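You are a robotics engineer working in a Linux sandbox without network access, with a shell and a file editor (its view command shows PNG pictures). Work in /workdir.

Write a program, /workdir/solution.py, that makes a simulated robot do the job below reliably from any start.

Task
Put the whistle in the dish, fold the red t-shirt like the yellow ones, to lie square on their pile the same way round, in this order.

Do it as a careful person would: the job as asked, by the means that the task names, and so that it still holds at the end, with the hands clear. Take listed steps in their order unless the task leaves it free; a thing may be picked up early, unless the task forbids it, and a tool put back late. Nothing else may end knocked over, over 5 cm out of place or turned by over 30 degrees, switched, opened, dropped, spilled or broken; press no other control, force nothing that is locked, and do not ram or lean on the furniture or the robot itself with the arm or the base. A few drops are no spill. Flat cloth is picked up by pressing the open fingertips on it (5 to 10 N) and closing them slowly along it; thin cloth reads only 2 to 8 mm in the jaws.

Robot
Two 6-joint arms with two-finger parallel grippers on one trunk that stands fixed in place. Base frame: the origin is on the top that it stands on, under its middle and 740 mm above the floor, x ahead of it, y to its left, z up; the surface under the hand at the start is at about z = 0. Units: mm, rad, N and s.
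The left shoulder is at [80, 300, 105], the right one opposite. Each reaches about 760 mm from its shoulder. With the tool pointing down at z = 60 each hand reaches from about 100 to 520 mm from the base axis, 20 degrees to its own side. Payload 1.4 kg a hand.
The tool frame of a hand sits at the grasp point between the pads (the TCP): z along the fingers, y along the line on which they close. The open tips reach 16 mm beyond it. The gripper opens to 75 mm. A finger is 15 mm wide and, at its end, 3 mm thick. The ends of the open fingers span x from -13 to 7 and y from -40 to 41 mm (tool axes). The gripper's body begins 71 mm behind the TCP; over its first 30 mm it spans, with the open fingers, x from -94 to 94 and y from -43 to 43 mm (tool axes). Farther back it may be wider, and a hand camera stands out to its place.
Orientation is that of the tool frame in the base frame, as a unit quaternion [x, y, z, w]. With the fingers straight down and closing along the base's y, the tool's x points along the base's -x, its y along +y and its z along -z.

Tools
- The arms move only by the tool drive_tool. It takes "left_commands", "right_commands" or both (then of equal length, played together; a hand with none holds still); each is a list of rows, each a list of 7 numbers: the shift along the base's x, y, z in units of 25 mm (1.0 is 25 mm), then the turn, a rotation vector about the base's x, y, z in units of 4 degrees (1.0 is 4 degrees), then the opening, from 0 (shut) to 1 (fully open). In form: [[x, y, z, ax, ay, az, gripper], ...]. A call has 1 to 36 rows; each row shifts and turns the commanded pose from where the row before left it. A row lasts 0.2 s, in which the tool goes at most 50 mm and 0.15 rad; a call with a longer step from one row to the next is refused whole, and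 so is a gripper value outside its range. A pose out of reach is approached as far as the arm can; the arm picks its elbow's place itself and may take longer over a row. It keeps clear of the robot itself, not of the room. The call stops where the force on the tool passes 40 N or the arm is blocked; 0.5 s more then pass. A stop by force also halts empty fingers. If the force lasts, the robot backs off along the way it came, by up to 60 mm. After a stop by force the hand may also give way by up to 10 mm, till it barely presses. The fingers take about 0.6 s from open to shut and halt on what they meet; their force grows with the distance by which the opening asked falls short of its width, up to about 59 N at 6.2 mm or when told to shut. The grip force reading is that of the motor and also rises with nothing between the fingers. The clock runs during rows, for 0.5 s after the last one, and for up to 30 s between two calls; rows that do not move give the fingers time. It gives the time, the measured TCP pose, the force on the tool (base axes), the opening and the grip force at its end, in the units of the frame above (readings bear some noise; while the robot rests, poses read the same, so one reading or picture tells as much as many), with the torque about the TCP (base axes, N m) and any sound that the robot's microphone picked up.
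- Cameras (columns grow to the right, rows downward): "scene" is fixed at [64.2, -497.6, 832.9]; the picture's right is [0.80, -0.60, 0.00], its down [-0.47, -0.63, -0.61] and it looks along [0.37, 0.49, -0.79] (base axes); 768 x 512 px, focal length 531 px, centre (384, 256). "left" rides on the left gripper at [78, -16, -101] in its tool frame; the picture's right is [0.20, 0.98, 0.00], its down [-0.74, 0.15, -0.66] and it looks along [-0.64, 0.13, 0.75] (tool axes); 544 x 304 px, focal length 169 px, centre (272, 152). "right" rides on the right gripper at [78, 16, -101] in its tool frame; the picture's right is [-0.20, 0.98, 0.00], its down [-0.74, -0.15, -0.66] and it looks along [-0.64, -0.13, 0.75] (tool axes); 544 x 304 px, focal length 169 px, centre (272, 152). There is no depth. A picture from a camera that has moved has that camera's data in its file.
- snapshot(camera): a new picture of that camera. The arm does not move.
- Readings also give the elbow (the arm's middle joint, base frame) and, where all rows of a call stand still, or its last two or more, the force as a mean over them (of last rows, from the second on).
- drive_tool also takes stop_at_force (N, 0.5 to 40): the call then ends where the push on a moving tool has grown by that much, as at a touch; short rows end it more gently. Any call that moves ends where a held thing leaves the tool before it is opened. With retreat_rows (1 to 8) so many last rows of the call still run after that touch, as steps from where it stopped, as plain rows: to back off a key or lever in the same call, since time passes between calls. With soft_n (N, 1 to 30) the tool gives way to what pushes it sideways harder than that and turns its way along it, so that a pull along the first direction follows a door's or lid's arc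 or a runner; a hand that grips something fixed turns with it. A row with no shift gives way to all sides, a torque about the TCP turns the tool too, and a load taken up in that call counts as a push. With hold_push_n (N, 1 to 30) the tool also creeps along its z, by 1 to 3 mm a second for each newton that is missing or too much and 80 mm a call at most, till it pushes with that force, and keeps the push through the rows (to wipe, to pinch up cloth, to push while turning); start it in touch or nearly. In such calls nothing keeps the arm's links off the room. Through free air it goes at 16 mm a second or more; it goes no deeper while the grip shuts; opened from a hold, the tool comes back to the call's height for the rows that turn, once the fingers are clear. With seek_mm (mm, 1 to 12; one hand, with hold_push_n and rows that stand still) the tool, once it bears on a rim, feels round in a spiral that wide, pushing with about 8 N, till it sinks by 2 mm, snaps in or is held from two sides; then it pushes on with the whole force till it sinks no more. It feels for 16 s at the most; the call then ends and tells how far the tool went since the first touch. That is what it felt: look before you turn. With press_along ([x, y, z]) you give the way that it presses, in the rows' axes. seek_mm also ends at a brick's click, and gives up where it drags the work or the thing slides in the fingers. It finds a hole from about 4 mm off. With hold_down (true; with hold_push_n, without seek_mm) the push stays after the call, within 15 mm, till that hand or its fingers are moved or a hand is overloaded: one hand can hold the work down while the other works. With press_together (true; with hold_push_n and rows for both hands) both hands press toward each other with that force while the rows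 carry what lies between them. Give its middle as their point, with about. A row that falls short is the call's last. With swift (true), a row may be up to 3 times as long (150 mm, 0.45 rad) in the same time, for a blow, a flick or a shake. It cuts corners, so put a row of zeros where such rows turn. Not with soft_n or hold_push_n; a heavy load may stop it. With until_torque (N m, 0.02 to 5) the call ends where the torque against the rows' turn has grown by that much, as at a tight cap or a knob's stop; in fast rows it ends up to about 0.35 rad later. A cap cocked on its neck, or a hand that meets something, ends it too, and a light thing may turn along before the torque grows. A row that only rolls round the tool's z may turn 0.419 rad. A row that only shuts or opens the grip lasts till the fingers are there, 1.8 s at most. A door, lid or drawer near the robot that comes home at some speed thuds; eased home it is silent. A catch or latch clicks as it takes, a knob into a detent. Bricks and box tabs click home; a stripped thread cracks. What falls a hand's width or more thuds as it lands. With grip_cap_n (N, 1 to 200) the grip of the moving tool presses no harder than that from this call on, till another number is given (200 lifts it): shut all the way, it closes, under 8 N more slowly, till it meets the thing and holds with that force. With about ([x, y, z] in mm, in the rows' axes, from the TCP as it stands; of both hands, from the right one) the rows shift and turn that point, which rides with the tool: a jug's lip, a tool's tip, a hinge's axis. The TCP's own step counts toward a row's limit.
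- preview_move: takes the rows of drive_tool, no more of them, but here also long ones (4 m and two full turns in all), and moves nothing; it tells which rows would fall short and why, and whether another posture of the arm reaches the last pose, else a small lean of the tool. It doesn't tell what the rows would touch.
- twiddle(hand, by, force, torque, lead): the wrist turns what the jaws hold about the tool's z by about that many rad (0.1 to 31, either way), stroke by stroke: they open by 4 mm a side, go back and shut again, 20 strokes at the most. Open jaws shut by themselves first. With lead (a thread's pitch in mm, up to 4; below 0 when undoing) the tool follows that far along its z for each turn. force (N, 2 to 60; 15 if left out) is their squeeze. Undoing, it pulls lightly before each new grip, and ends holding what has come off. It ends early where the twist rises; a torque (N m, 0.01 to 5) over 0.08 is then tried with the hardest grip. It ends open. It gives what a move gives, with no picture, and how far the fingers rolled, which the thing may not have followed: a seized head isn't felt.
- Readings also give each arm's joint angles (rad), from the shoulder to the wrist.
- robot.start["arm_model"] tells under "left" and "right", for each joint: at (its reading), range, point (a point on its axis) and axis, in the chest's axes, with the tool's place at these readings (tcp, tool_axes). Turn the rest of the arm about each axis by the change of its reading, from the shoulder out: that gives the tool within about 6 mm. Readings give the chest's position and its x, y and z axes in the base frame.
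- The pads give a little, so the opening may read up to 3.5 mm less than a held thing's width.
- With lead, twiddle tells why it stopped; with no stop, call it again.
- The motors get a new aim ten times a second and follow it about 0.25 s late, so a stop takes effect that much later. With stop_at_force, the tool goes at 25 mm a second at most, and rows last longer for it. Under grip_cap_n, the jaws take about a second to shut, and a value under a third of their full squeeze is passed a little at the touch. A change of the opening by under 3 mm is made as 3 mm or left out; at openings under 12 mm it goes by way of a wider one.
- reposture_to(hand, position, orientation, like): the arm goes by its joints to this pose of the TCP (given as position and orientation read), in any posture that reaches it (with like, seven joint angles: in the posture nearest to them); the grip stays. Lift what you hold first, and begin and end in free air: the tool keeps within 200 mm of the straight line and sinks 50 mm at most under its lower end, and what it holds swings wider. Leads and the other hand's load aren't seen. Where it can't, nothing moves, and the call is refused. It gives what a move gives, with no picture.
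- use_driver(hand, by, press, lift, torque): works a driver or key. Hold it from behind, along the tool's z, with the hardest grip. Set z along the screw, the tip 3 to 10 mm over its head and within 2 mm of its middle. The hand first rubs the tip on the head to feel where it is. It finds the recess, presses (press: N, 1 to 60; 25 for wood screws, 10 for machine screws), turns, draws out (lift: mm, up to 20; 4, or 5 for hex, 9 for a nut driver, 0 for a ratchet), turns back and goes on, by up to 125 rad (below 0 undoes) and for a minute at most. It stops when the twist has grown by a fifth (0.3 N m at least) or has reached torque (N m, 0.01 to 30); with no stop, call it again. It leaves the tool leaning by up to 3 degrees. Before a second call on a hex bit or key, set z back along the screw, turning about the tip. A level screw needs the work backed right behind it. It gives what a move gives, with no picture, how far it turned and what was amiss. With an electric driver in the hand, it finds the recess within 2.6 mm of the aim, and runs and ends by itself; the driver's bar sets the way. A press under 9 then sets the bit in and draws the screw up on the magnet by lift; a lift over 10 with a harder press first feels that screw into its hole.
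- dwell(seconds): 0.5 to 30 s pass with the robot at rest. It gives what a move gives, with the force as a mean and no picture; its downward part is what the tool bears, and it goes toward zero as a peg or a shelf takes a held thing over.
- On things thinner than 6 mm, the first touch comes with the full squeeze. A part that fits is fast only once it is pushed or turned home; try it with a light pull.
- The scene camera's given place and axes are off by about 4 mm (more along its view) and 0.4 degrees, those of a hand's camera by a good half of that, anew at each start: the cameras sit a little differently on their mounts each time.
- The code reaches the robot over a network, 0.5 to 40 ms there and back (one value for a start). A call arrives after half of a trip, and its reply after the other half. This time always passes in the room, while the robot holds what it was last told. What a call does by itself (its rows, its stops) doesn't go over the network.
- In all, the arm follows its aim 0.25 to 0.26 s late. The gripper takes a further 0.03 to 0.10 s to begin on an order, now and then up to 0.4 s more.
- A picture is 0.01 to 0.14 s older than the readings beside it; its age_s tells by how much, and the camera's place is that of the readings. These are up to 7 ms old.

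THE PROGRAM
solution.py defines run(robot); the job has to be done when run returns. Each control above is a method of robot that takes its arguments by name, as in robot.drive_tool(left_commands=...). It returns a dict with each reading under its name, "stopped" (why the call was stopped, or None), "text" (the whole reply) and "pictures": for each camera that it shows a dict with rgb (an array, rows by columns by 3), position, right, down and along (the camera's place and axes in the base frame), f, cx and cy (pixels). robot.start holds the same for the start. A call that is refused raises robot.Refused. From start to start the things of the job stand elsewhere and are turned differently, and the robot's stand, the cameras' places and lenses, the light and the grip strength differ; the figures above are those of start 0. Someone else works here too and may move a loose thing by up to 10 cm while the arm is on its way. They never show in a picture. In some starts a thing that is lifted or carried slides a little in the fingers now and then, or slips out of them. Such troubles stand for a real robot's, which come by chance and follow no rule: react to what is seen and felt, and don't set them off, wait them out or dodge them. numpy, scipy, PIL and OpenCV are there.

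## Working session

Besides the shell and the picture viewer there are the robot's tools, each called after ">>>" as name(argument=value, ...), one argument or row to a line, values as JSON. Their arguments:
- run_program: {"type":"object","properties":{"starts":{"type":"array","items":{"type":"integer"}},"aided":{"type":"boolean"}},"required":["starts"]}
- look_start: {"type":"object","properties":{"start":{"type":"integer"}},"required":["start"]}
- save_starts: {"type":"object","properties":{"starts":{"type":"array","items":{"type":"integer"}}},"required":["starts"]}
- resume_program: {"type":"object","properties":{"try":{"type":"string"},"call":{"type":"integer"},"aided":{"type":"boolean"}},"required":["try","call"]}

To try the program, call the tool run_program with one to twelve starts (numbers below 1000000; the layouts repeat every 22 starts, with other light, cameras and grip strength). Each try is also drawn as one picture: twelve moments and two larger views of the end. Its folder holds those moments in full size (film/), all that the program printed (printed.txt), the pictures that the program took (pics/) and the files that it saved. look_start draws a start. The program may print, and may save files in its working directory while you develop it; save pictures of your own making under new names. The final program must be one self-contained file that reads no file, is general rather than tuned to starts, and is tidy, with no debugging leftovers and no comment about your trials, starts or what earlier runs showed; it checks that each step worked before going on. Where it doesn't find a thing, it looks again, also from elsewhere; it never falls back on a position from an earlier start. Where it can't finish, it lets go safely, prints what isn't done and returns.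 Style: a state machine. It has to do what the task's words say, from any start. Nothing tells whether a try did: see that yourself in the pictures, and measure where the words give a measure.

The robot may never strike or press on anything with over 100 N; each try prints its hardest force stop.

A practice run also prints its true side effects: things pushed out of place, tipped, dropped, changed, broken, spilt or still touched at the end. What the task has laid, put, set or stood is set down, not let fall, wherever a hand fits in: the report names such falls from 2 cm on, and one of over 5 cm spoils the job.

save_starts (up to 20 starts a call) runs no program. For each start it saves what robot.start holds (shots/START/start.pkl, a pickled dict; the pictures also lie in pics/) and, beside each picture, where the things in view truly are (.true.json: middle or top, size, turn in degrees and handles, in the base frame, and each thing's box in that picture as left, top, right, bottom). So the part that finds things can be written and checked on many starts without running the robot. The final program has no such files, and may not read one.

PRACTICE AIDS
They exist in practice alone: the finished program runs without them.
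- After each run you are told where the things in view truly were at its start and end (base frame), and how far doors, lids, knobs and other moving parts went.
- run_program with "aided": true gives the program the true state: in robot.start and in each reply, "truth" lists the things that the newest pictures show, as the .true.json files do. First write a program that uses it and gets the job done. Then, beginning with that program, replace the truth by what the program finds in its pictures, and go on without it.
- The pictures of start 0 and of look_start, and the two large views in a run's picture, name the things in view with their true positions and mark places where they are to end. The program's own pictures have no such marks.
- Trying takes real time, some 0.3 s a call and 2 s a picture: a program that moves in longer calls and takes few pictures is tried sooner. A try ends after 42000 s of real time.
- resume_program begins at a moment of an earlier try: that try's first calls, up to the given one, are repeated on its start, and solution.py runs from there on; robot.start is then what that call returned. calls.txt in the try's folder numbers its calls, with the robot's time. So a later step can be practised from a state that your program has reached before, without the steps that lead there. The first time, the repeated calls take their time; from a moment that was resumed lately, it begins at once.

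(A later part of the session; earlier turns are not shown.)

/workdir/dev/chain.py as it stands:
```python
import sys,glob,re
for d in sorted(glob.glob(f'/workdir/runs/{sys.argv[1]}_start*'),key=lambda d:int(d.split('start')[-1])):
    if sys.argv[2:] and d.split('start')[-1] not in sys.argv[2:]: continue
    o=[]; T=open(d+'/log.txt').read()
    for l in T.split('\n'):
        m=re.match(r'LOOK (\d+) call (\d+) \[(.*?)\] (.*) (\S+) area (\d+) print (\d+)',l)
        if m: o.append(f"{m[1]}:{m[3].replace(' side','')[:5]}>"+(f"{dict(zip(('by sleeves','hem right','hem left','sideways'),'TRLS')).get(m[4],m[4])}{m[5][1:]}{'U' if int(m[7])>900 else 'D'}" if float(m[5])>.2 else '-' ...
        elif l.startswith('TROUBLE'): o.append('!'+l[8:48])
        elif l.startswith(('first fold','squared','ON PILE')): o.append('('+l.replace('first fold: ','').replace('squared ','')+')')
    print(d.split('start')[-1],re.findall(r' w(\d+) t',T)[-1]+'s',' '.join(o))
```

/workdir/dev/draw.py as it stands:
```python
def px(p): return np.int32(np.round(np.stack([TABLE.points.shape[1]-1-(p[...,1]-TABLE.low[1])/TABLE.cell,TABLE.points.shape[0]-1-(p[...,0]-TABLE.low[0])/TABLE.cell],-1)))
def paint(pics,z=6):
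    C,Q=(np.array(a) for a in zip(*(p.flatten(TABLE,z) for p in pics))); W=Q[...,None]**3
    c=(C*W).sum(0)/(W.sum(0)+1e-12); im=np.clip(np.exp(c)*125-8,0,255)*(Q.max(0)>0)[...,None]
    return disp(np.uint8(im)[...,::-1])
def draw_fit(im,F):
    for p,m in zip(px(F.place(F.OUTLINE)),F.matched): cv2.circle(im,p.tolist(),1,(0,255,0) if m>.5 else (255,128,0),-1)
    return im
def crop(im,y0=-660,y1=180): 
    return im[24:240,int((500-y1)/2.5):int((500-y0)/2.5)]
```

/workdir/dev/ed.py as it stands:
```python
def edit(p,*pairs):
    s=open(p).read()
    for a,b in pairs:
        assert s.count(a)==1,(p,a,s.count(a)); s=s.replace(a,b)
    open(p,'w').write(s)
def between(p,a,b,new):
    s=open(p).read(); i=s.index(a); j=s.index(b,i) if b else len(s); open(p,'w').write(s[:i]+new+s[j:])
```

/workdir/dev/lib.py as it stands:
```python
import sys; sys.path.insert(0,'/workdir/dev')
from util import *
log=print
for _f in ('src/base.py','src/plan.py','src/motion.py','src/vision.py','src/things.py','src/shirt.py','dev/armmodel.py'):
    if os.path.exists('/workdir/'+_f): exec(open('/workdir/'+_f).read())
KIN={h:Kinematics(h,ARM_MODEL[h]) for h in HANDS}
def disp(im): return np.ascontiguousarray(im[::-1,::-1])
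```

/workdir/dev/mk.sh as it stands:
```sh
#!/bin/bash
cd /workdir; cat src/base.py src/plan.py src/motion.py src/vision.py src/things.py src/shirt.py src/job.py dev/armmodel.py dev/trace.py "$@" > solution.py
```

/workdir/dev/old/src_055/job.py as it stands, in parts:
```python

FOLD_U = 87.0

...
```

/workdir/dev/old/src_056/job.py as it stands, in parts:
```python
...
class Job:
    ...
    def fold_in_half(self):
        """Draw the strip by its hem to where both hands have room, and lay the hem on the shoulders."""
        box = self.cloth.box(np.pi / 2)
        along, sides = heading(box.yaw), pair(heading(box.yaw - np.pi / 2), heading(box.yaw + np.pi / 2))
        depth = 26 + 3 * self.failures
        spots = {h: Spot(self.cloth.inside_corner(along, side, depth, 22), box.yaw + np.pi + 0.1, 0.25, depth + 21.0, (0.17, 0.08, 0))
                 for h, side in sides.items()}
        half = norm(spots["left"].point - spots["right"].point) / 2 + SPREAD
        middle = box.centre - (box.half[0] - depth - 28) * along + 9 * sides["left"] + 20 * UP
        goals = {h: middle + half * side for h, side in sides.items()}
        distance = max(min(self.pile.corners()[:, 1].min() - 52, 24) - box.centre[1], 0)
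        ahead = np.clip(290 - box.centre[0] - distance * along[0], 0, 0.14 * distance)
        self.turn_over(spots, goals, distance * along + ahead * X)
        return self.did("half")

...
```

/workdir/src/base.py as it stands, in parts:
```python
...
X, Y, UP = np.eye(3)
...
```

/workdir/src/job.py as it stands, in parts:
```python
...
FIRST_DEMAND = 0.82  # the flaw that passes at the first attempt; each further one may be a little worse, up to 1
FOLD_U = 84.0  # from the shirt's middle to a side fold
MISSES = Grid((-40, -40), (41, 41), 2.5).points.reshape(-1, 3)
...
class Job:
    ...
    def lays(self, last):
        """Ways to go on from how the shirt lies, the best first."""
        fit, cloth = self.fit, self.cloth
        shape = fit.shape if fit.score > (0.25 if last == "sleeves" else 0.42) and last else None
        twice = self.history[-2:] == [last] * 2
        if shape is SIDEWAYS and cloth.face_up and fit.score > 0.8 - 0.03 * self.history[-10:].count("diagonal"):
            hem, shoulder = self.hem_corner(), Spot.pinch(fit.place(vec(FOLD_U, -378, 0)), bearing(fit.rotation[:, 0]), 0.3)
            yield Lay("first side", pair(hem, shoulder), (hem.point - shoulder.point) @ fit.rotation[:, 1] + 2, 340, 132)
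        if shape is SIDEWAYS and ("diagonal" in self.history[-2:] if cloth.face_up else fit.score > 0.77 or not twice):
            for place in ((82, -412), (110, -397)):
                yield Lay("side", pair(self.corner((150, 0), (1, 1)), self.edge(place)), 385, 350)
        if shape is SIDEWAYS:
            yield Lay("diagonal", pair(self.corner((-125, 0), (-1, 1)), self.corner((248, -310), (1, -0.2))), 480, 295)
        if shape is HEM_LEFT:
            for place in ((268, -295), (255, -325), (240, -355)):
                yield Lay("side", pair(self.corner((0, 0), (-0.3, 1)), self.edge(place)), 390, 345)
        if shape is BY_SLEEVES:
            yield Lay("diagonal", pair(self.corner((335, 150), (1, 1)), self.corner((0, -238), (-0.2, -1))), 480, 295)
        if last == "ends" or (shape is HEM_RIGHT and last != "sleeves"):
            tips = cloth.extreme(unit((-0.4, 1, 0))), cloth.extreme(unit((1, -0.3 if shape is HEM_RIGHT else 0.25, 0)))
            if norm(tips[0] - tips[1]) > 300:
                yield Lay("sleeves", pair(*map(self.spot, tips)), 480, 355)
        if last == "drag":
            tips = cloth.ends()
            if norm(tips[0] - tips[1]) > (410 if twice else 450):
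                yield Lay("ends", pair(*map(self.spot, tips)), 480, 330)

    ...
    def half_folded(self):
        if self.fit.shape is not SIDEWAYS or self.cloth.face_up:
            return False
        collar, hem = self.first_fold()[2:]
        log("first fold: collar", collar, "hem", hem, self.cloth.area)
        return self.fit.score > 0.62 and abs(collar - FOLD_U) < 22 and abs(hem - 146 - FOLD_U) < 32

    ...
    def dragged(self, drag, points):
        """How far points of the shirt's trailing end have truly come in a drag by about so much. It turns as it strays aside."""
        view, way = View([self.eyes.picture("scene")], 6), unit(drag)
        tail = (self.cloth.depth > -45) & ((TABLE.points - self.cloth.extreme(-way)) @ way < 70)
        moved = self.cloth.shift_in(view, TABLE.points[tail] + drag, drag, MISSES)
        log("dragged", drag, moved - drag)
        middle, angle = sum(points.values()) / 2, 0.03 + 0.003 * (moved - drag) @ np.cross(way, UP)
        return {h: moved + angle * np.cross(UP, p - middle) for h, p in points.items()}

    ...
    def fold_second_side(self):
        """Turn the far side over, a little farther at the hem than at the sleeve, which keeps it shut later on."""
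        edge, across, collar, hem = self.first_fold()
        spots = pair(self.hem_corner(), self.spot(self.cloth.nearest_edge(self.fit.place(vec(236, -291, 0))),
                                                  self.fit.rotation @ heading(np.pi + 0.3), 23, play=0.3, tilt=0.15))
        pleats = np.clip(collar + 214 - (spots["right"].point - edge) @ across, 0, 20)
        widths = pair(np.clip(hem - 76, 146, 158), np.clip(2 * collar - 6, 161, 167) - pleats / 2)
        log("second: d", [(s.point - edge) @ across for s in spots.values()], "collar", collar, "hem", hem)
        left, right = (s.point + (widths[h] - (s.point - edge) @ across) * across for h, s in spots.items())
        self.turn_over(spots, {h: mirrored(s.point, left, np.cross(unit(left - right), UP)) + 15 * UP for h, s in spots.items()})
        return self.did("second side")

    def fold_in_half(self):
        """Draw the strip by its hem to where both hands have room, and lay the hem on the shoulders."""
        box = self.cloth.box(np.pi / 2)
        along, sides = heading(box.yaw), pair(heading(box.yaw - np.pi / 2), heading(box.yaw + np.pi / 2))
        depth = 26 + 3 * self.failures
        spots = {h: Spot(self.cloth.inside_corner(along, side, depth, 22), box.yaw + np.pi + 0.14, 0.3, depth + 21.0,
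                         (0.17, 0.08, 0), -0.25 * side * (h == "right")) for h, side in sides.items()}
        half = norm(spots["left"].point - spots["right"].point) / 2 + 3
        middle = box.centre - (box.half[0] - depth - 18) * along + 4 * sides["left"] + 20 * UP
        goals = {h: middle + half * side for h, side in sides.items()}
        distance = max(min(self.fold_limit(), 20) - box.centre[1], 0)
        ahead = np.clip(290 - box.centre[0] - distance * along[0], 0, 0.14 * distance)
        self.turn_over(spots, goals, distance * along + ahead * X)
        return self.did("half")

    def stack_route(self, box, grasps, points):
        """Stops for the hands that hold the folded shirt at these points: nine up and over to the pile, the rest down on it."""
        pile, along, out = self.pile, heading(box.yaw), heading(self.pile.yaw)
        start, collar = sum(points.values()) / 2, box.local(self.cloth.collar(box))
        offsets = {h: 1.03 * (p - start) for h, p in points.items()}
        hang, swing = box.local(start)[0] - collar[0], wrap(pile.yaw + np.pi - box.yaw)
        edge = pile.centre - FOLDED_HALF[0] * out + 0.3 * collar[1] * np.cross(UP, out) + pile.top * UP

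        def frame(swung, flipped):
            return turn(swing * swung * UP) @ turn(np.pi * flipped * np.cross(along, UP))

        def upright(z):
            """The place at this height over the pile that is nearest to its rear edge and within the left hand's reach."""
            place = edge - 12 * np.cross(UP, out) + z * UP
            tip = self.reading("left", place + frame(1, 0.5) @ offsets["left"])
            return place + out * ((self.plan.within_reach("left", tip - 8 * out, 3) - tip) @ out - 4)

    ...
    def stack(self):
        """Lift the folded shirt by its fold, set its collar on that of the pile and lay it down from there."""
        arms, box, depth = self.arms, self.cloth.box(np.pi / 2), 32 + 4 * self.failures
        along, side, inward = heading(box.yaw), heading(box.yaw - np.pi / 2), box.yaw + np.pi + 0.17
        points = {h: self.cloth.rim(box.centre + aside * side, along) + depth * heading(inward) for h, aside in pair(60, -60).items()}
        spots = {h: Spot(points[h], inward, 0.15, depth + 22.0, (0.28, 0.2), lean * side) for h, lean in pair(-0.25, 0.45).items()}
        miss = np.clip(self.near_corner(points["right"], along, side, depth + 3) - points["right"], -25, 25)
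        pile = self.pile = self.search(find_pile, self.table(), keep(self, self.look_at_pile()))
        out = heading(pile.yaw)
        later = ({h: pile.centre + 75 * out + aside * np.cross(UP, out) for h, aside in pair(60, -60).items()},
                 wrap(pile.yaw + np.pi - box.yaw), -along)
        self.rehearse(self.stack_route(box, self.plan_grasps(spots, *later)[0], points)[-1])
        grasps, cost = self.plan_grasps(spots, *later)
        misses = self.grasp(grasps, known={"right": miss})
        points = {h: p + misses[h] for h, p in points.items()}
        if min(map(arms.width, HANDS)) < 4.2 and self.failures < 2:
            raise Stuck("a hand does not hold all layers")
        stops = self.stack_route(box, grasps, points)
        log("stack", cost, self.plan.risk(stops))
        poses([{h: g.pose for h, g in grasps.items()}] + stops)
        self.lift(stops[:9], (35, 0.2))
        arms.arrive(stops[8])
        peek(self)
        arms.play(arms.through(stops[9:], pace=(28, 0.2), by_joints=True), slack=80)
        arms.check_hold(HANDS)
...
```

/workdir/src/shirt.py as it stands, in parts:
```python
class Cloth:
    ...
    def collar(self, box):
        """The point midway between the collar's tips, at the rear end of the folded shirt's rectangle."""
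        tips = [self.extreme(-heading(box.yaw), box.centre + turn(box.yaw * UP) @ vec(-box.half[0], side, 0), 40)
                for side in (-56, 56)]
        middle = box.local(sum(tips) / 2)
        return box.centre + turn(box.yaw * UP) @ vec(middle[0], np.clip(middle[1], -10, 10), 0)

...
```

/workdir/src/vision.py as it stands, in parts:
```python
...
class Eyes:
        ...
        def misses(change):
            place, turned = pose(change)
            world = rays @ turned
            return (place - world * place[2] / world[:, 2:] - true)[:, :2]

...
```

```bash
cd /workdir; PYTHONPATH=dev python3 - <<'E'
from ed import *
edit('src/job.py',
 ("FOLD_U = 84.0","FOLD_U = 87.0"),
 ("abs(hem - 146 - FOLD_U)","abs(hem - 143 - FOLD_U)"),
 ("np.clip(2 * collar - 6, 161, 167)","np.clip(2 * collar + 4, 172, 177)"),
 ('+ 4 * sides["left"]','+ 9 * sides["left"]'),
 ("/ 2, 0.03 + 0.003","/ 2, 0.055 + 0.003"),
 ("along, side, depth + 3)","along, side, depth + 1)"),
 ("""        points = {h: p + misses[h] for h, p in points.items()}
""","""        points = {h: p + misses[h] for h, p in points.items()}
        points["right"] += 6 * (along - side)  # the leaning hand holds the cloth behind its fingertips
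"""),
 ("+ 0.3 * collar[1] * np.cross(UP, out)","+ (0.3 * collar[1] + 7) * np.cross(UP, out)"),
 ("place = edge - 12 * np.cross","place = edge - 17 * np.cross"),
 ("""("diagonal" in self.history[-2:] if cloth.face_up else""","""("diagonal" in self.history[-2:] and fit.score > 0.66 if cloth.face_up else"""),
 ("""fit.score > 0.8 - 0.03 * self.history[-10:].count("diagonal"):""","""fit.score > 0.8 - 0.02 * self.history[-10:].count("diagonal"):"""),
)
E
dev/mk.sh; for p in 285,215 292,282 285,185 281,125 255,109; do PILE=$p STATES=29 PYTHONDONTWRITEBYTECODE=1 python3 dev/mock.py; grep "TROUBLE\|^stack\|ON PILE" /tmp/mock/log.txt; done
```

```text
Not done: the red t-shirt does not lie neatly folded on the pile.
stack 0.76 0.24
ON PILE <285,215 -0d 221x186> <285,214 0d 222x185> 2.08 {edges:0.17 size:0.33 outline:-0.03 turn:0.00 squareness:-0.10 creases:0.00 print:0.07 collar:2.08}
Not done: the red t-shirt does not lie neatly folded on the pile.
stack 0.86 0.13
ON PILE <292,282 -0d 221x186> <292,281 0d 222x185> 2.08 {edges:0.17 size:0.31 outline:0.12 turn:0.02 squareness:-0.04 creases:0.00 print:0.07 collar:2.08}
Not done: the red t-shirt does not lie neatly folded on the pile.
stack 1.80 0.59
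ON PILE <285,185 -0d 221x186> <285,184 0d 222x185> 2.08 {edges:0.17 size:0.33 outline:-0.03 turn:0.00 squareness:-0.10 creases:0.00 print:0.07 collar:2.08}
Not done: the red t-shirt does not lie neatly folded on the pile.
stack 3.65 0.06
ON PILE <281,125 0d 224x186> <281,125 0d 220x182> 2.08 {edges:0.11 size:0.23 outline:-0.03 turn:0.00 squareness:-0.10 creases:0.00 print:0.08 collar:2.08}
Not done: the red t-shirt does not lie neatly folded on the pile.
stack 1.90 0.28
ON PILE <255,108 -0d 221x184> <255,109 0d 222x185> 2.08 {edges:0.17 size:0.29 outline:0.11 turn:0.05 squareness:-0.03 creases:0.00 print:0.06 collar:2.08}
```

```bash
cd /workdir; cp -r src dev/old/src_062
```

```text
(no output)
```

>>> run_program(
  starts=[286,287,288,289,290,291,292,293,294,295,296,297],
  aided=true,
)

```text
start 286: the program ran to its end; ended at 626 s after 475 calls; force stops 0; side effects: none; picture: runs/062_start286/film.png
truly, at the start (base frame, mm): whistle middle [472.0, 152.0, 11.0], turned 66.0 degrees; dish top [505.0, 248.0, 4.0], turned -170.0 degrees; red t-shirt middle [394.0, -366.0, 28.0], its own corners (two of the hem, then the upper outer ends) [[420.0, -312.0, 36.0], [419.0, -369.0, 1.0], [364.0, -412.0, 1.0], [396.0, -258.0, 15.0]], the middle of its top edge [337.0, -343.0, 2.0], 20% lying open; folded yellow t-shirt middle [282.0, 242.0, 39.0], turned 86.0 degrees; folded yellow t-shirt middle [279.0, 248.0, 18.0], turned 86.0 degrees; dish middle [505.0, 248.0, 9.0], turned -170.0 degrees; laundry board middle [281.0, 244.0, 4.0], turned 86.0 degrees
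truly, at the end (base frame, mm): whistle middle [487.0, 243.0, 15.0], turned -171.0 degrees; dish top [505.0, 248.0, 4.0], turned -170.0 degrees; red t-shirt middle [290.0, 236.0, 68.0], its own corners (two of the hem, then the upper outer ends) [[213.0, 170.0, 52.0], [281.0, 304.0, 51.0], [230.0, 206.0, 53.0], [244.0, 286.0, 69.0]], the middle of its top edge [179.0, 256.0, 51.0], 25% lying open; folded yellow t-shirt middle [282.0, 242.0, 39.0], turned 86.0 degrees
truly, parts that move: bedside lamp switch slides from 0 (shut) to 2 (open) mm: -0 at the start, -0 to -0 on the way, -0 at the end

start 287: the program ran to its end; ended at 633 s after 435 calls; force stops 0; side effects: none; picture: runs/062_start287/film.png
truly, at the start (base frame, mm): whistle middle [507.0, 156.0, 11.0], turned 118.0 degrees; dish top [514.0, 308.0, 4.0], turned 95.0 degrees; red t-shirt middle [316.0, -334.0, 28.0], its own corners (two of the hem, then the upper outer ends) [[316.0, -274.0, 36.0], [340.0, -325.0, 1.0], [311.0, -388.0, 1.0], [270.0, -237.0, 15.0]], the middle of its top edge [256.0, -339.0, 2.0], 20% lying open; folded yellow t-shirt middle [280.0, 222.0, 39.0], turned 84.0 degrees; dish middle [514.0, 308.0, 9.0], turned 95.0 degrees; folded yellow t-shirt middle [278.0, 230.0, 18.0], turned 84.0 degrees; laundry board middle [279.0, 224.0, 4.0], turned 84.0 degrees
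truly, at the end (base frame, mm): whistle middle [518.0, 300.0, 15.0], turned 96.0 degrees; dish top [514.0, 308.0, 4.0], turned 95.0 degrees; red t-shirt middle [342.0, -426.0, 22.0], its own corners (two of the hem, then the upper outer ends) [[391.0, -337.0, 30.0], [439.0, -277.0, 4.0], [314.0, -344.0, 1.0], [295.0, -396.0, 63.0]], the middle of its top edge [321.0, -385.0, 27.0], 23% lying open; folded yellow t-shirt middle [280.0, 222.0, 39.0], turned 84.0 degrees
truly, parts that move: bedside lamp switch slides from 0 (shut) to 2 (open) mm: -0 at the start, -0 to -0 on the way, -0 at the end
Not done: the red t-shirt does not lie neatly folded on the pile.

start 288: the program ran to its end; ended at 677 s after 497 calls; force stops 0; side effects: none; picture: runs/062_start288/film.png
truly, at the start (base frame, mm): whistle middle [513.0, 158.0, 11.0], turned 81.0 degrees; dish top [521.0, 288.0, 4.0], turned 81.0 degrees; red t-shirt middle [371.0, -285.0, 28.0], its own corners (two of the hem, then the upper outer ends) [[361.0, -226.0, 36.0], [393.0, -272.0, 1.0], [374.0, -339.0, 1.0], [310.0, -196.0, 15.0]], the middle of its top edge [312.0, -300.0, 2.0], 20% lying open; folded yellow t-shirt middle [292.0, 261.0, 39.0], turned 83.0 degrees; folded yellow t-shirt middle [290.0, 271.0, 18.0], turned 82.0 degrees; laundry board middle [291.0, 263.0, 4.0], turned 82.0 degrees; dish middle [521.0, 288.0, 9.0], turned 81.0 degrees
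truly, at the end (base frame, mm): whistle middle [523.0, 289.0, 15.0], turned 83.0 degrees; dish top [521.0, 288.0, 4.0], turned 81.0 degrees; red t-shirt middle [307.0, 260.0, 65.0], its own corners (two of the hem, then the upper outer ends) [[220.0, 190.0, 51.0], [281.0, 334.0, 54.0], [258.0, 251.0, 54.0], [258.0, 286.0, 59.0]], the middle of its top edge [181.0, 298.0, 49.0], 30% lying open; folded yellow t-shirt middle [295.0, 257.0, 39.0], turned 83.0 degrees
truly, parts that move: bedside lamp switch slides from 0 (shut) to 2 (open) mm: -0 at the start, -0 to -0 on the way, -0 at the end

start 289: the program ran to its end; ended at 729 s after 550 calls; force stops 0; side effects: none; picture: runs/062_start289/film.png
truly, at the start (base frame, mm): whistle middle [435.0, 11.0, 11.0], turned 66.0 degrees; dish top [466.0, 142.0, 4.0], turned 92.0 degrees; red t-shirt middle [318.0, -468.0, 28.0], its own corners (two of the hem, then the upper outer ends) [[312.0, -408.0, 36.0], [341.0, -457.0, 1.0], [317.0, -523.0, 1.0], [263.0, -375.0, 15.0]], the middle of its top edge [258.0, -478.0, 2.0], 20% lying open; dish middle [466.0, 142.0, 9.0], turned 92.0 degrees; folded yellow t-shirt middle [262.0, 121.0, 39.0], turned 92.0 degrees; folded yellow t-shirt middle [256.0, 123.0, 18.0], turned 91.0 degrees; laundry board middle [261.0, 123.0, 4.0], turned 92.0 degrees
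truly, at the end (base frame, mm): whistle middle [473.0, 142.0, 15.0], turned 93.0 degrees; dish top [466.0, 142.0, 4.0], turned 92.0 degrees; red t-shirt middle [273.0, 125.0, 65.0], its own corners (two of the hem, then the upper outer ends) [[173.0, 52.0, 51.0], [215.0, 188.0, 51.0], [236.0, 76.0, 69.0], [252.0, 163.0, 77.0]], the middle of its top edge [152.0, 123.0, 58.0], 27% lying open
truly, parts that move: bedside lamp switch slides from 0 (shut) to 2 (open) mm: -0 at the start, -0 to -0 on the way, -0 at the end
Not done: the red t-shirt does not lie neatly folded on the pile.

start 290: the program ran to its end; ended at 693 s after 469 calls; force stops 0; side effects: none; picture: runs/062_start290/film.png
truly, at the start (base frame, mm): whistle middle [488.0, 130.0, 11.0], turned 105.0 degrees; dish top [506.0, 265.0, 4.0], turned -18.0 degrees; red t-shirt middle [401.0, -391.0, 28.0], its own corners (two of the hem, then the upper outer ends) [[405.0, -331.0, 36.0], [426.0, -384.0, 1.0], [391.0, -445.0, 1.0], [363.0, -290.0, 15.0]], the middle of its top edge [341.0, -391.0, 2.0], 20% lying open; dish middle [506.0, 265.0, 9.0], turned -18.0 degrees; folded yellow t-shirt middle [289.0, 207.0, 39.0], turned 91.0 degrees; folded yellow t-shirt middle [285.0, 209.0, 18.0], turned 90.0 degrees; laundry board middle [288.0, 208.0, 4.0], turned 91.0 degrees
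truly, at the end (base frame, mm): whistle middle [507.0, 263.0, 15.0], turned 158.0 degrees; dish top [506.0, 265.0, 4.0], turned -18.0 degrees; red t-shirt middle [304.0, -66.0, 14.0], its own corners (two of the hem, then the upper outer ends) [[234.0, -164.0, 11.0], [369.0, -181.0, 14.0], [276.0, -44.0, 20.0], [359.0, -90.0, 7.0]], the middle of its top edge [288.0, -184.0, 2.0], 28% lying open; folded yellow t-shirt middle [290.0, 207.0, 39.0], turned 91.0 degrees
truly, parts that move: bedside lamp switch slides from 0 (shut) to 2 (open) mm: -0 at the start, -0 to -0 on the way, -0 at the end
Not done: the red t-shirt does not lie neatly folded on the pile.

start 291: the program ran to its end; ended at 772 s after 533 calls; force stops 0; side effects: none; picture: runs/062_start291/film.png
truly, at the start (base frame, mm): whistle middle [491.0, 132.0, 11.0], turned 98.0 degrees; dish top [517.0, 302.0, 4.0], turned 66.0 degrees; red t-shirt middle [437.0, -344.0, 28.0], its own corners (two of the hem, then the upper outer ends) [[448.0, -285.0, 36.0], [462.0, -340.0, 1.0], [420.0, -396.0, 1.0], [411.0, -239.0, 15.0]], the middle of its top edge [377.0, -337.0, 2.0], 20% lying open; folded yellow t-shirt middle [291.0, 261.0, 39.0], turned 90.0 degrees; folded yellow t-shirt middle [288.0, 264.0, 18.0], turned 89.0 degrees; laundry board middle [290.0, 262.0, 4.0], turned 90.0 degrees; dish middle [517.0, 302.0, 9.0], turned 66.0 degrees
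truly, at the end (base frame, mm): whistle middle [522.0, 294.0, 15.0], turned 62.0 degrees; dish top [517.0, 302.0, 4.0], turned 66.0 degrees; red t-shirt middle [275.0, -188.0, 8.0], its own corners (two of the hem, then the upper outer ends) [[222.0, 32.0, 4.0], [364.0, 12.0, 2.0], [419.0, -286.0, 1.0], [316.0, -283.0, 40.0]], the middle of its top edge [213.0, -375.0, 11.0], 67% lying open; folded yellow t-shirt middle [291.0, 261.0, 39.0], turned 90.0 degrees
truly, parts that move: bedside lamp switch slides from 0 (shut) to 2 (open) mm: -0 at the start, -0 to -0 on the way, -0 at the end
Not done: the red t-shirt does not lie neatly folded on the pile.

start 292: the program ran to its end; ended at 653 s after 447 calls; force stops 0; side effects: none; picture: runs/062_start292/film.png
truly, at the start (base frame, mm): whistle middle [499.0, 132.0, 11.0], turned 83.0 degrees; dish top [516.0, 255.0, 4.0], turned 113.0 degrees; red t-shirt middle [355.0, -298.0, 28.0], its own corners (two of the hem, then the upper outer ends) [[345.0, -239.0, 36.0], [377.0, -286.0, 1.0], [357.0, -352.0, 1.0], [295.0, -209.0, 15.0]], the middle of its top edge [296.0, -312.0, 2.0], 20% lying open; folded yellow t-shirt middle [288.0, 255.0, 39.0], turned 92.0 degrees; folded yellow t-shirt middle [282.0, 256.0, 18.0], turned 92.0 degrees; laundry board middle [286.0, 256.0, 4.0], turned 92.0 degrees; dish middle [516.0, 255.0, 9.0], turned 113.0 degrees
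truly, at the end (base frame, mm): whistle middle [518.0, 254.0, 15.0], turned 110.0 degrees; dish top [516.0, 255.0, 4.0], turned 113.0 degrees; red t-shirt middle [307.0, 257.0, 66.0], its own corners (two of the hem, then the upper outer ends) [[228.0, 198.0, 52.0], [244.0, 334.0, 51.0], [247.0, 234.0, 57.0], [278.0, 287.0, 74.0]], the middle of its top edge [188.0, 263.0, 53.0], 28% lying open; folded yellow t-shirt middle [288.0, 256.0, 39.0], turned 92.0 degrees
truly, parts that move: bedside lamp switch slides from 0 (shut) to 2 (open) mm: -0 at the start, -0 to -0 on the way, -0 at the end
Not done: the red t-shirt does not lie neatly folded on the pile.

start 293: the program ran to its end; ended at 638 s after 480 calls; force stops 0; side effects: none; picture: runs/062_start293/film.png
truly, at the start (base frame, mm): whistle middle [497.0, 100.0, 11.0], turned 84.0 degrees; dish top [506.0, 302.0, 4.0], turned 89.0 degrees; red t-shirt middle [384.0, -338.0, 28.0], its own corners (two of the hem, then the upper outer ends) [[385.0, -278.0, 36.0], [409.0, -330.0, 1.0], [377.0, -392.0, 1.0], [341.0, -240.0, 15.0]], the middle of its top edge [324.0, -342.0, 2.0], 20% lying open; folded yellow t-shirt middle [293.0, 225.0, 39.0], turned 89.0 degrees; dish middle [506.0, 302.0, 9.0], turned 89.0 degrees; folded yellow t-shirt middle [290.0, 230.0, 18.0], turned 88.0 degrees; laundry board middle [292.0, 227.0, 4.0], turned 88.0 degrees
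truly, at the end (base frame, mm): whistle middle [505.0, 301.0, 15.0], turned 82.0 degrees; dish top [505.0, 302.0, 4.0], turned 89.0 degrees; red t-shirt middle [304.0, 233.0, 65.0], its own corners (two of the hem, then the upper outer ends) [[213.0, 197.0, 52.0], [255.0, 309.0, 55.0], [252.0, 188.0, 65.0], [230.0, 244.0, 61.0]], the middle of its top edge [185.0, 241.0, 51.0], 29% lying open; folded yellow t-shirt middle [293.0, 225.0, 39.0], turned 89.0 degrees
truly, parts that move: bedside lamp switch slides from 0 (shut) to 2 (open) mm: -0 at the start, -0 to -0 on the way, -0 at the end

start 294: the program ran to its end; ended at 696 s after 463 calls; force stops 0; side effects: none; picture: runs/062_start294/film.png
truly, at the start (base frame, mm): whistle middle [510.0, 130.0, 11.0], turned 76.0 degrees; dish top [491.0, 267.0, 4.0], turned -97.0 degrees; red t-shirt middle [363.0, -368.0, 28.0], its own corners (two of the hem, then the upper outer ends) [[357.0, -308.0, 36.0], [386.0, -357.0, 1.0], [361.0, -422.0, 1.0], [309.0, -275.0, 15.0]], the middle of its top edge [303.0, -378.0, 2.0], 20% lying open; dish middle [491.0, 267.0, 9.0], turned -97.0 degrees; folded yellow t-shirt middle [282.0, 194.0, 39.0], turned 79.0 degrees; folded yellow t-shirt middle [280.0, 204.0, 18.0], turned 79.0 degrees; laundry board middle [281.0, 196.0, 4.0], turned 79.0 degrees
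truly, at the end (base frame, mm): whistle middle [494.0, 262.0, 15.0], turned 83.0 degrees; dish top [491.0, 267.0, 4.0], turned -97.0 degrees; red t-shirt middle [265.0, -91.0, 13.0], its own corners (two of the hem, then the upper outer ends) [[230.0, -197.0, 11.0], [282.0, -182.0, 10.0], [202.0, -116.0, 10.0], [315.0, -93.0, 10.0]], the middle of its top edge [257.0, -205.0, 2.0], 27% lying open; folded yellow t-shirt middle [282.0, 195.0, 39.0], turned 79.0 degrees
truly, parts that move: bedside lamp switch slides from 0 (shut) to 2 (open) mm: -0 at the start, -0 to -0 on the way, -0 at the end
Not done: the red t-shirt does not lie neatly folded on the pile.

start 295: the program ran to its end; ended at 683 s after 481 calls; force stops 0; side effects: none; picture: runs/062_start295/film.png
truly, at the start (base frame, mm): whistle middle [445.0, 59.0, 11.0], turned 94.0 degrees; dish top [462.0, 223.0, 4.0], turned 87.0 degrees; red t-shirt middle [304.0, -411.0, 28.0], its own corners (two of the hem, then the upper outer ends) [[321.0, -353.0, 36.0], [330.0, -409.0, 1.0], [283.0, -461.0, 1.0], [288.0, -304.0, 15.0]], the middle of its top edge [245.0, -398.0, 2.0], 20% lying open; dish middle [462.0, 223.0, 9.0], turned 87.0 degrees; folded yellow t-shirt middle [255.0, 109.0, 39.0], turned 84.0 degrees; folded yellow t-shirt middle [253.0, 117.0, 18.0], turned 83.0 degrees; laundry board middle [254.0, 111.0, 4.0], turned 83.0 degrees
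truly, at the end (base frame, mm): whistle middle [463.0, 224.0, 15.0], turned 89.0 degrees; dish top [462.0, 223.0, 4.0], turned 87.0 degrees; red t-shirt middle [291.0, -172.0, 15.0], its own corners (two of the hem, then the upper outer ends) [[270.0, -258.0, 4.0], [345.0, -288.0, 13.0], [248.0, -188.0, 16.0], [323.0, -151.0, 10.0]], the middle of its top edge [302.0, -280.0, 2.0], 26% lying open
truly, parts that move: bedside lamp switch slides from 0 (shut) to 2 (open) mm: -0 at the start, -0 to -0 on the way, -0 at the end
Not done: the red t-shirt does not lie neatly folded on the pile.

start 296: the program ran to its end; ended at 552 s after 398 calls; force stops 0; side effects: none; picture: runs/062_start296/film.png
truly, at the start (base frame, mm): whistle middle [526.0, 52.0, 11.0], turned 97.0 degrees; dish top [504.0, 218.0, 4.0], turned -99.0 degrees; red t-shirt middle [339.0, -436.0, 28.0], its own corners (two of the hem, then the upper outer ends) [[346.0, -376.0, 36.0], [364.0, -431.0, 1.0], [326.0, -489.0, 1.0], [306.0, -333.0, 15.0]], the middle of its top edge [278.0, -433.0, 2.0], 20% lying open; dish middle [504.0, 218.0, 9.0], turned -99.0 degrees; folded yellow t-shirt middle [281.0, 125.0, 39.0], turned 100.0 degrees; folded yellow t-shirt middle [276.0, 122.0, 18.0], turned 99.0 degrees; laundry board middle [279.0, 126.0, 4.0], turned 99.0 degrees
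truly, at the end (base frame, mm): whistle middle [505.0, 216.0, 15.0], turned 84.0 degrees; dish top [504.0, 218.0, 4.0], turned -99.0 degrees; red t-shirt middle [299.0, 131.0, 67.0], its own corners (two of the hem, then the upper outer ends) [[236.0, 74.0, 54.0], [235.0, 190.0, 51.0], [256.0, 76.0, 70.0], [274.0, 166.0, 90.0]], the middle of its top edge [175.0, 110.0, 52.0], 28% lying open; folded yellow t-shirt middle [281.0, 125.0, 39.0], turned 100.0 degrees
truly, parts that move: bedside lamp switch slides from 0 (shut) to 2 (open) mm: -0 at the start, -0 to -0 on the way, -0 at the end

start 297: the program ran to its end; ended at 694 s after 485 calls; force stops 0; side effects: none; picture: runs/062_start297/film.png
truly, at the start (base frame, mm): whistle middle [512.0, 131.0, 11.0], turned 83.0 degrees; dish top [513.0, 259.0, 4.0], turned 98.0 degrees; red t-shirt middle [372.0, -365.0, 28.0], its own corners (two of the hem, then the upper outer ends) [[392.0, -308.0, 36.0], [398.0, -365.0, 1.0], [348.0, -414.0, 1.0], [363.0, -258.0, 15.0]], the middle of its top edge [314.0, -349.0, 2.0], 20% lying open; folded yellow t-shirt middle [304.0, 216.0, 39.0], turned 101.0 degrees; folded yellow t-shirt middle [299.0, 213.0, 18.0], turned 100.0 degrees; dish middle [513.0, 259.0, 9.0], turned 98.0 degrees; laundry board middle [303.0, 218.0, 4.0], turned 100.0 degrees
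truly, at the end (base frame, mm): whistle middle [515.0, 254.0, 15.0], turned 95.0 degrees; dish top [513.0, 259.0, 4.0], turned 98.0 degrees; red t-shirt middle [330.0, 218.0, 66.0], its own corners (two of the hem, then the upper outer ends) [[251.0, 155.0, 53.0], [262.0, 231.0, 56.0], [294.0, 150.0, 67.0], [297.0, 258.0, 80.0]], the middle of its top edge [208.0, 198.0, 51.0], 25% lying open; folded yellow t-shirt middle [305.0, 217.0, 39.0], turned 101.0 degrees
truly, parts that move: bedside lamp switch slides from 0 (shut) to 2 (open) mm: -0 at the start, -0 to -0 on the way, -0 at the end
Not done: the red t-shirt does not lie neatly folded on the pile.
```

```bash
cd /workdir; python3 dev/chain.py 062; python3 dev/over.py 062
```

```text
286 6195s !the whistle is not in the jaws @ 1:>- 2:drag>- 3:ends>L.86D 4:side>S.89U 5:first>S.84D (<333,-167 89d 416x276> [17.97,41] 0.91) (collar 84 hem 251 109812) 6:secon>- (<272,-164 82d 430x162> [13.21,3.08] 0.97) (<272,-164 82d 430x162> [13.21,3.08] 0.97) 7:half>- (<296,-81 88d 220x163> [12.37,4.66] 0.97) (ON PILE <289,236 -0d 213x188> <281,249 0d 225x185> 1.33 {edges:0.61 size:0.61 outline:0.29 turn:0.02 squareness:0.54 creases:1.33 print:0.25 collar:0.83}) 8:stack>- 9:stack>- 10:drag>- 11:drag>- 12:ends>- 13:sleev>T.56D 14:diago>L.57D 15:side>S.73D 16:side>S.87U 17:first>S.80D (<329,-159 90d 409x265> [14.21,40] 0.92) (collar 84 hem 241 104862) 18:secon>- (<279,-159 85d 422x161> [8.70,5.02] 0.97) (<279,-159 85d 422x161> [8.70,5.02] 0.97) !a hand is empty @turn_over>grasp>take>ch 19:secon>- (<278,-162 85d 417x162> [8.48,5.03] 0.96) (<278,-162 85d 417x162> [8.48,5.03] 0.96) !a hand is empty @turn_over>grasp>take>ch 20:secon>- (<275,-162 87d 411x165> [12.66,5.43] 0.97) (<275,-162 87d 411x165> [12.66,5.43] 0.97) 21:half>-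 (<268,-81 85d 229x182> [6.17,3.19] 0.96) (ON PILE <278,234 -5d 207x175> <278,245 -5d 219x190> 0.89 {edges:0.51 size:0.89 outline:0.77 turn:0.01 squareness:0.77 creases:0.87 print:0.60 collar:0}) 22:stack>-
287 6968s 1:>- 2:drag>- 3:ends>L.39D 4:drag>- 5:drag>- 6:ends>L.85D 7:side>S.89U 8:first>S.83D (<319,-173 89d 417x253> [16.38,56] 0.92) (collar 80 hem 224 104188) 9:secon>- (<253,-169 83d 429x163> [7.46,5.96] 0.97) (<253,-169 83d 429x163> [7.46,5.96] 0.97) 10:half>- (<277,-111 92d 217x180> [7.10,3.09] 0.97) (ON PILE <283,212 -6d 223x192> <280,213 -5d 222x187> 0.79 {edges:0.53 size:0.76 outline:0.79 turn:0.09 squareness:0.67 creases:0.51 print:0.42 collar:0.52}) 11:stack>- 12:stack>- 13:drag>- 14:drag>- 15:drag>- 16:ends>- 17:drag>- 18:drag>- 19:ends>R.29D 20:drag>- 21:drag>- 22:ends>- 23:drag>- 24:drag>- 25:ends>-
288 6721s 1:>- 2:drag>- 3:drag>- 4:ends>S.53U 5:diago>L.86D 6:side>S.66U 7:side>S.88D 8:side>S.82U 9:first>S.84D (<325,-160 91d 405x251> [17.72,53] 0.93) (collar 80 hem 220 101706) 10:secon>- (<274,-158 88d 412x168> [12.66,8.98] 0.96) (<274,-158 88d 412x168> [12.66,8.98] 0.96) 11:half>- (<287,-87 91d 210x186> [16.05,2.19] 0.98) (ON PILE <291,271 -10d 226x194> <299,268 -7d 219x185> 0.78 {edges:0.68 size:0.78 outline:0.60 turn:0.30 squareness:0.64 creases:0.76 print:0.20 collar:0.31}) 12:stack>- 13:stack>- 14:drag>- 15:drag>- 16:ends>R.73U 17:sleev>T.78D 18:diago>L.79D 19:side>S.75D 20:side>S.86U 21:first>S.83D (<336,-164 90d 404x258> [19.20,51] 0.93) (collar 83 hem 236 103844) 22:secon>- (<282,-164 86d 416x165> [8.50,6.70] 0.98) (<282,-164 86d 416x165> [8.50,6.70] 0.98) !a hand is empty @turn_over>grasp>take>ch 23:secon>- (<281,-163 87d 413x167> [8.04,4.10] 0.98) (<281,-163 87d 413x167> [8.04,4.10] 0.98) 24:half>- (<288,-95 95d 213x180> [12.98,1.63] 0.97) (ON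 PILE <298,268 -13d 231x192> <298,267 -8d 219x186> 0.87 {edges:0.65 size:0.87 outline:0.63 turn:0.63 squareness:0.72 creases:0.66 print:0.25 collar:0}) 25:stack>-
289 7095s 1:>- 2:drag>- 3:drag>- 4:drag>R.32D 5:drag>- 6:ends>T.59U 7:diago>L.82D 8:side>S.86U 9:first>S.84D (<282,-261 92d 408x262> [19.39,57] 0.91) (collar 81 hem 232 105444) 10:secon>- (<236,-259 86d 422x174> [11.89,9.52] 0.97) (<236,-259 86d 422x174> [11.89,9.52] 0.97) 11:half>- (<270,-149 89d 205x194> [18.07,6.43] 0.96) (ON PILE <258,125 3d 216x186> <261,128 0d 225x188> 0.82 {edges:0.51 size:0.49 outline:0.64 turn:0.43 squareness:0.56 creases:0.82 print:0.25 collar:0.52}) 12:stack>- 13:stack>- !a hand is empty @grasp>take>check_hold 14:stack>- 15:drag>- !a hand is empty @grasp>take>check_hold 16:drag>- !a hand is empty @grasp>take>check_hold 17:drag>- 18:drag>- 19:drag>- 20:ends>R.86U 21:sleev>T.76D 22:diago>L.72D 23:side>S.88D 24:side>S.86U 25:first>S.79D (<283,-271 88d 423x253> [12.73,59] 0.93) (collar 80 hem 238 106300) 26:secon>- (<236,-266 84d 427x176> [8.68,6.60] 0.97) (<236,-266 84d 427x176> [8.68,6.60] 0.97) 27:half>- (<282,-149 90d 203x201> [17.66,4.29] 0.96)
290 6876s 1:>- 2:drag>- 3:ends>L.40D 4:drag>- 5:ends>L.84D 6:side>S.86D 7:side>S.87U 8:first>S.85D (<316,-201 90d 413x252> [23,53] 0.93) (collar 82 hem 225 104606) 9:secon>- (<268,-197 87d 420x166> [15.88,4.85] 0.97) (<268,-197 87d 420x166> [15.88,4.85] 0.97) 10:half>- (<298,-103 94d 213x187> [15.74,2.12] 0.98) (ON PILE <296,191 -0d 224x208> <292,189 0d 222x180> 1.44 {edges:0.82 size:1.44 outline:0.68 turn:0.06 squareness:0.75 creases:0.60 print:0.23 collar:0.31}) 11:stack>- 12:stack>- !a hand is empty @grasp>take>check_hold 13:stack>L.28U 14:drag>- 15:drag>- 16:ends>L.90U 17:side>S.87D 18:side>S.79U 19:diago>L.83D 20:side>S.66U 21:side>S.86D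 22:side>S.75D 23:diago>L.82D 24:side>S.84U 25:first>S.71D (<315,-194 83d 407x237> [16.57,52] 0.94) (collar 89 hem 232 96512) 26:secon>- (<282,-184 80d 415x171> [9.49,6.57] 0.96) (<282,-184 80d 415x171> [9.49,6.57] 0.96)
291 6827s 1:>- 2:drag>- 3:ends>L.74D 4:side>S.88U 5:first>S.85D (<334,-167 91d 415x289> [17.68,37] 0.90) (collar 106 hem 246 112638) 6:secon>- (<280,-159 85d 426x162> [9.05,4.85] 0.96) (<280,-159 85d 426x162> [9.05,4.85] 0.96) !a hand is empty @turn_over>lift>check_ho 7:secon>- (<302,11 84d 400x164> [8.45,5.86] 0.94) (<302,11 84d 400x164> [8.45,5.86] 0.94) !a hand fell short of its goal @turn_over 8:secon>- (<302,11 84d 401x164> [9.73,5.59] 0.94) (<302,11 84d 401x164> [9.73,5.59] 0.94) !stopped in row 6 (left hand): the arm wa 9:secon>- 10:drag>- 11:drag>L.31D 12:ends>R.88D 13:sleev>T.82D 14:diago>L.67D 15:side>S.88D 16:side>S.87D 17:first>S.87D (<337,-178 89d 422x270> [16.12,55] 0.92) (collar 98 hem 246 112494) 18:secon>- (<280,-174 86d 426x155> [8.78,7.23] 0.97) (<280,-174 86d 426x155> [8.78,7.23] 0.97) !a hand is empty @turn_over>grasp>take>ch 19:secon>- (<280,-176 86d 417x156> [10.94,5.95] 0.97) (<280,-176 86d 417x156> [10.94,5.95] 0.97) !a hand is empty @turn_over>grasp>take>ch 20:secon>- (<280,-175 86d 418x156> [10.88,6.11] 0.96) (<280,-175 86d 418x156> [10.88,6.11] 0.96) !a hand is empty @turn_over>grasp>take>ch 21:secon>- 22:drag>- 23:drag>- 24:ends>L.57D 25:side>S.52D 26:side>S.72U 27:diago>L.83D 28:side>S.58U 29:diago>L.78D 30:side>S.71U
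292 6904s 1:>- 2:drag>- 3:drag>- 4:drag>- 5:drag>R.25D 6:ends>L.25D 7:drag>- 8:drag>- 9:ends>L.57D 10:side>S.88U 11:first>S.82D (<322,-167 89d 410x254> [18.32,48] 0.93) (collar 82 hem 233 102119) 12:secon>- (<277,-163 86d 419x168> [10.07,5.19] 0.97) (<277,-163 86d 419x168> [10.07,5.19] 0.97) 13:half>- (<276,-83 93d 201x184> [16.85,5.36] 0.97) (ON PILE <305,267 -3d 207x188> <291,258 0d 225x188> 0.94 {edges:0.88 size:0.86 outline:0.61 turn:0.36 squareness:0.56 creases:0.52 print:0.65 collar:0.94}) 14:stack>- 15:stack>- !a hand is empty @grasp>take>check_hold 16:stack>- 17:drag>- 18:drag>- 19:ends>L.87U 20:side>S.90D 21:side>S.81U 22:first>S.82D (<329,-172 89d 410x259> [21,49] 0.93) (collar 84 hem 237 104812) 23:secon>- (<275,-167 89d 416x165> [13.74,7.21] 0.97) (<275,-167 89d 416x165> [13.74,7.21] 0.97) 24:half>- (<267,-83 94d 200x181> [15.35,2.07] 0.97)
293 6321s 1:>- 2:drag>L.22U 3:drag>- 4:ends>R.79U 5:sleev>T.80D 6:diago>L.66U 7:side>S.88D 8:side>S.86U 9:first>S.85D (<332,-175 88d 417x275> [17.12,47] 0.91) (collar 91 hem 249 110456) 10:secon>- (<284,-170 83d 426x174> [10.86,4.61] 0.97) (<284,-170 83d 426x174> [10.86,4.61] 0.97) 11:half>- (<318,-74 85d 224x192> [13.35,3.80] 0.95) (ON PILE <292,235 -3d 232x206> <295,235 0d 222x188> 1.24 {edges:0.67 size:1.24 outline:0.50 turn:0.39 squareness:0.60 creases:0.51 print:0.47 collar:0.42}) 12:stack>- 13:stack>- 14:drag>- 15:drag>- 16:drag>- 17:ends>T.79U 18:diago>L.84D 19:side>S.79U 20:first>S.84D (<334,-169 90d 414x268> [19.43,52] 0.90) (collar 77 hem 236 107838) 21:secon>- (<293,-164 84d 431x165> [6.35,3.96] 0.97) (<293,-164 84d 431x165> [6.35,3.96] 0.97) 22:half>- (<304,-82 84d 225x179> [8.35,2.09] 0.96) (ON PILE <295,243 2d 225x196> <295,236 0d 222x185> 0.86 {edges:0.51 size:0.86 outline:0.68 turn:0.21 squareness:0.62 creases:0.29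 print:0.05 collar:0.42}) 23:stack>-
294 6936s 1:>- 2:drag>- 3:drag>- 4:ends>- 5:drag>- 6:ends>R.88U 7:sleev>T.80D 8:diago>L.78D 9:side>S.85D 10:side>S.84U 11:first>S.88D (<306,-219 90d 419x273> [22,50] 0.91) (collar 90 hem 250 111481) 12:secon>- (<260,-216 84d 425x170> [11.31,3.84] 0.97) (<260,-216 84d 425x170> [11.31,3.84] 0.97) 13:half>- (<266,-120 89d 211x173> [11.63,4.16] 0.98) (ON PILE <282,185 -14d 213x171> <277,189 -11d 224x190> 0.73 {edges:0.13 size:0.73 outline:0.70 turn:0.32 squareness:0.60 creases:0.50 print:0.17 collar:0.52}) 14:stack>- 15:stack>- 16:drag>- 17:drag>- 18:drag>- 19:drag>- 20:ends>- 21:drag>- 22:ends>T.87D 23:diago>L.61D 24:side>S.86D 25:side>S.86U 26:first>S.85D (<305,-224 89d 415x266> [21,57] 0.93) (collar 89 hem 240 109900) 27:secon>- (<260,-220 84d 424x173> [13.34,3.05] 0.97) (<260,-220 84d 424x173> [13.34,3.05] 0.97)
295 6914s 1:>- 2:drag>- 3:ends>L.39D 4:sleev>R.57D 5:drag>L.34D 6:drag>L.42D !a hand is empty @grasp>take>check_hold 7:drag>L.35D 8:drag>L.25D 9:ends>T.71U 10:diago>L.77D 11:side>S.88U 12:first>S.78D (<277,-305 92d 409x252> [28,79] 0.94) (collar 97 hem 214 107544) 13:secon>- (<241,-302 87d 418x164> [16.91,11.43] 0.98) (<241,-302 87d 418x164> [16.91,11.43] 0.98) 14:half>- (<283,-185 93d 223x180> [23,5.69] 0.93) (ON PILE <245,93 -7d 220x190> <244,104 -6d 224x191> 0.71 {edges:0.66 size:0.35 outline:0.48 turn:0.13 squareness:0.54 creases:0.71 print:0.33 collar:0.21}) 15:stack>- 16:stack>- 17:drag>- 18:drag>R.22U 19:ends>R.25U 20:drag>- 21:ends>T.74D 22:diago>L.72D 23:side>S.60D 24:side>S.84U 25:first>S.75D (<276,-289 91d 413x243> [16.13,66] 0.94) (collar 91 hem 213 103581) 26:secon>- (<229,-286 89d 421x174> [10.62,13.07] 0.96) (<229,-286 89d 421x174> [10.62,13.07] 0.96)
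296 5640s 1:>- 2:drag>- 3:drag>- 4:ends>R.77U 5:sleev>T.82D !stopped in row 8 (left hand): the held t 6:sleev>- 7:drag>- 8:drag>- 9:drag>- 10:drag>- !a hand is empty @grasp>take>check_hold 11:drag>- 12:drag>- 13:drag>- 14:ends>R.78U 15:sleev>T.79D 16:diago>L.73D 17:side>S.81D 18:side>S.88U 19:first>S.83D (<290,-261 92d 418x262> [21,50] 0.94) (collar 80 hem 246 111694) 20:secon>- (<236,-255 91d 429x171> [14.09,6.09] 0.97) (<236,-255 91d 429x171> [14.09,6.09] 0.97) 21:half>- (<256,-155 84d 223x193> [9.31,17.81] 0.93) (ON PILE <289,130 11d 232x177> <285,132 11d 229x192> 0.76 {edges:0.41 size:0.76 outline:0.56 turn:0.06 squareness:0.57 creases:0.66 print:0.20 collar:0}) 22:stack>-
297 7013s !the whistle is not in the jaws @ 1:>- 2:drag>- 3:drag>- 4:drag>- 5:ends>L.22D 6:drag>L.22U 7:ends>L.87U 8:side>S.90D 9:side>S.83U 10:first>S.79D (<328,-188 87d 418x255> [17.82,48] 0.93) (collar 78 hem 244 105600) 11:secon>- (<270,-178 84d 426x169> [9.90,12.27] 0.96) (<270,-178 84d 426x169> [9.90,12.27] 0.96) 12:half>- (<252,-72 90d 221x181> [14.31,6.56] 0.96) (ON PILE <321,212 12d 222x168> <311,206 11d 224x186> 0.81 {edges:0.66 size:0.81 outline:0.76 turn:0.13 squareness:0.76 creases:0.41 print:0.43 collar:0.52}) 13:stack>- 14:stack>- !a hand is empty @grasp>take>check_hold 15:stack>- 16:drag>- 17:drag>- 18:ends>R.87U !a hand is empty @grasp>take>check_hold 19:ends>R.87U 20:sleev>T.84D 21:diago>L.82D 22:side>S.83D 23:side>S.85D 24:first>S.85D (<325,-185 88d 411x266> [23,53] 0.93) (collar 87 hem 242 109106) 25:secon>- (<271,-176 88d 422x160> [13.47,6.74] 0.98) (<271,-176 88d 422x160> [13.47,6.74] 0.98) 26:half>- (<269,-81 91d 224x173> [13.11,6.38] 0.96)
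062/286.02 edges [  2. -10.  -8.  15.] size [220. 195.] box [213. 188.] out [2. 4. 4. 2.] yaw -0 fill 0.88 print [38.  8.] creases 1.33 collar 0.83 cr 0.099
062/286.04 edges [ -4.   3. -10.  12.] size [227. 191.] box [207. 175.] out [ 6. 14.  8.  8.] yaw -0 fill 0.83 print [24.  3.] size 0.89 creases 0.87 cr 0.066
062/287.02 edges [ 4.  7.  5. 13.] size [240. 206.] box [223. 192.] out [ 3. 14.  4. 11.] yaw -1 fill 0.85 print [ 45. -13.] outline 0.79 size 0.76 cr 0.038
062/288.02 edges [-4. 13. 16.  2.] size [234. 207.] box [226. 194.] out [3. 4. 9. 4.] yaw -2 fill 0.86 print [47. -6.] size 0.78 creases 0.76 cr 0.057
062/288.04 edges [ 3.  8. 16. 10.] size [239. 209.] box [231. 192.] out [0. 8. 7. 9.] yaw -5 fill 0.84 print [34. -0.] size 0.87 squareness 0.72 cr 0.050
062/289.02 edges [-5. 12. -2.  8.] size [235. 195.] box [216. 186.] out [ 8. 12.  6.  3.] yaw 3 fill 0.88 print [44.  7.] creases 0.82 outline 0.64 cr 0.061
062/290.02 edges [ 6.  6. 20. 15.] size [241. 223.] box [224. 208.] out [ 5. 12.  7.  7.] yaw -0 fill 0.83 print [38. -7.] size 1.44 edges 0.82 cr 0.045
062/292.02 edges [  2. -20.  21.  -9.] size [216. 200.] box [207. 188.] out [2. 7. 9. 2.] yaw -3 fill 0.88 print [ 39. -20.] collar 0.94 edges 0.88 cr 0.039
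062/293.02 edges [-2.  8. 14. 16.] size [241. 218.] box [232. 206.] out [3. 5. 4. 7.] yaw -3 fill 0.87 print [34. 14.] size 1.24 edges 0.67 cr 0.038
062/293.04 edges [-2.  6. 12. 10.] size [236. 209.] box [225. 196.] out [ 2.  9.  2. 10.] yaw 2 fill 0.86 print [42.  2.] size 0.86 outline 0.68 cr 0.022
062/294.02 edges [ 0.  1. -3. -2.] size [230. 181.] box [213. 171.] out [ 4. 13.  6.  5.] yaw -3 fill 0.87 print [37.  2.] size 0.73 outline 0.70 cr 0.038
062/295.02 edges [ 4.  2. -6. 16.] size [235. 196.] box [220. 190.] out [6. 9. 2. 4.] yaw -1 fill 0.88 print [39. 10.] creases 0.71 edges 0.66 cr 0.053
062/296.02 edges [10.  8. -0.  2.] size [246. 189.] box [232. 177.] out [ 4. 10.  7.  5.] yaw -1 fill 0.87 print [39. -6.] size 0.76 creases 0.66 cr 0.050
062/297.02 edges [16. -2. -3. -1.] size [241. 184.] box [222. 168.] out [ 7. 12.  4. 11.] yaw 1 fill 0.83 print [ 40. -13.] size 0.81 squareness 0.76 cr 0.030
```

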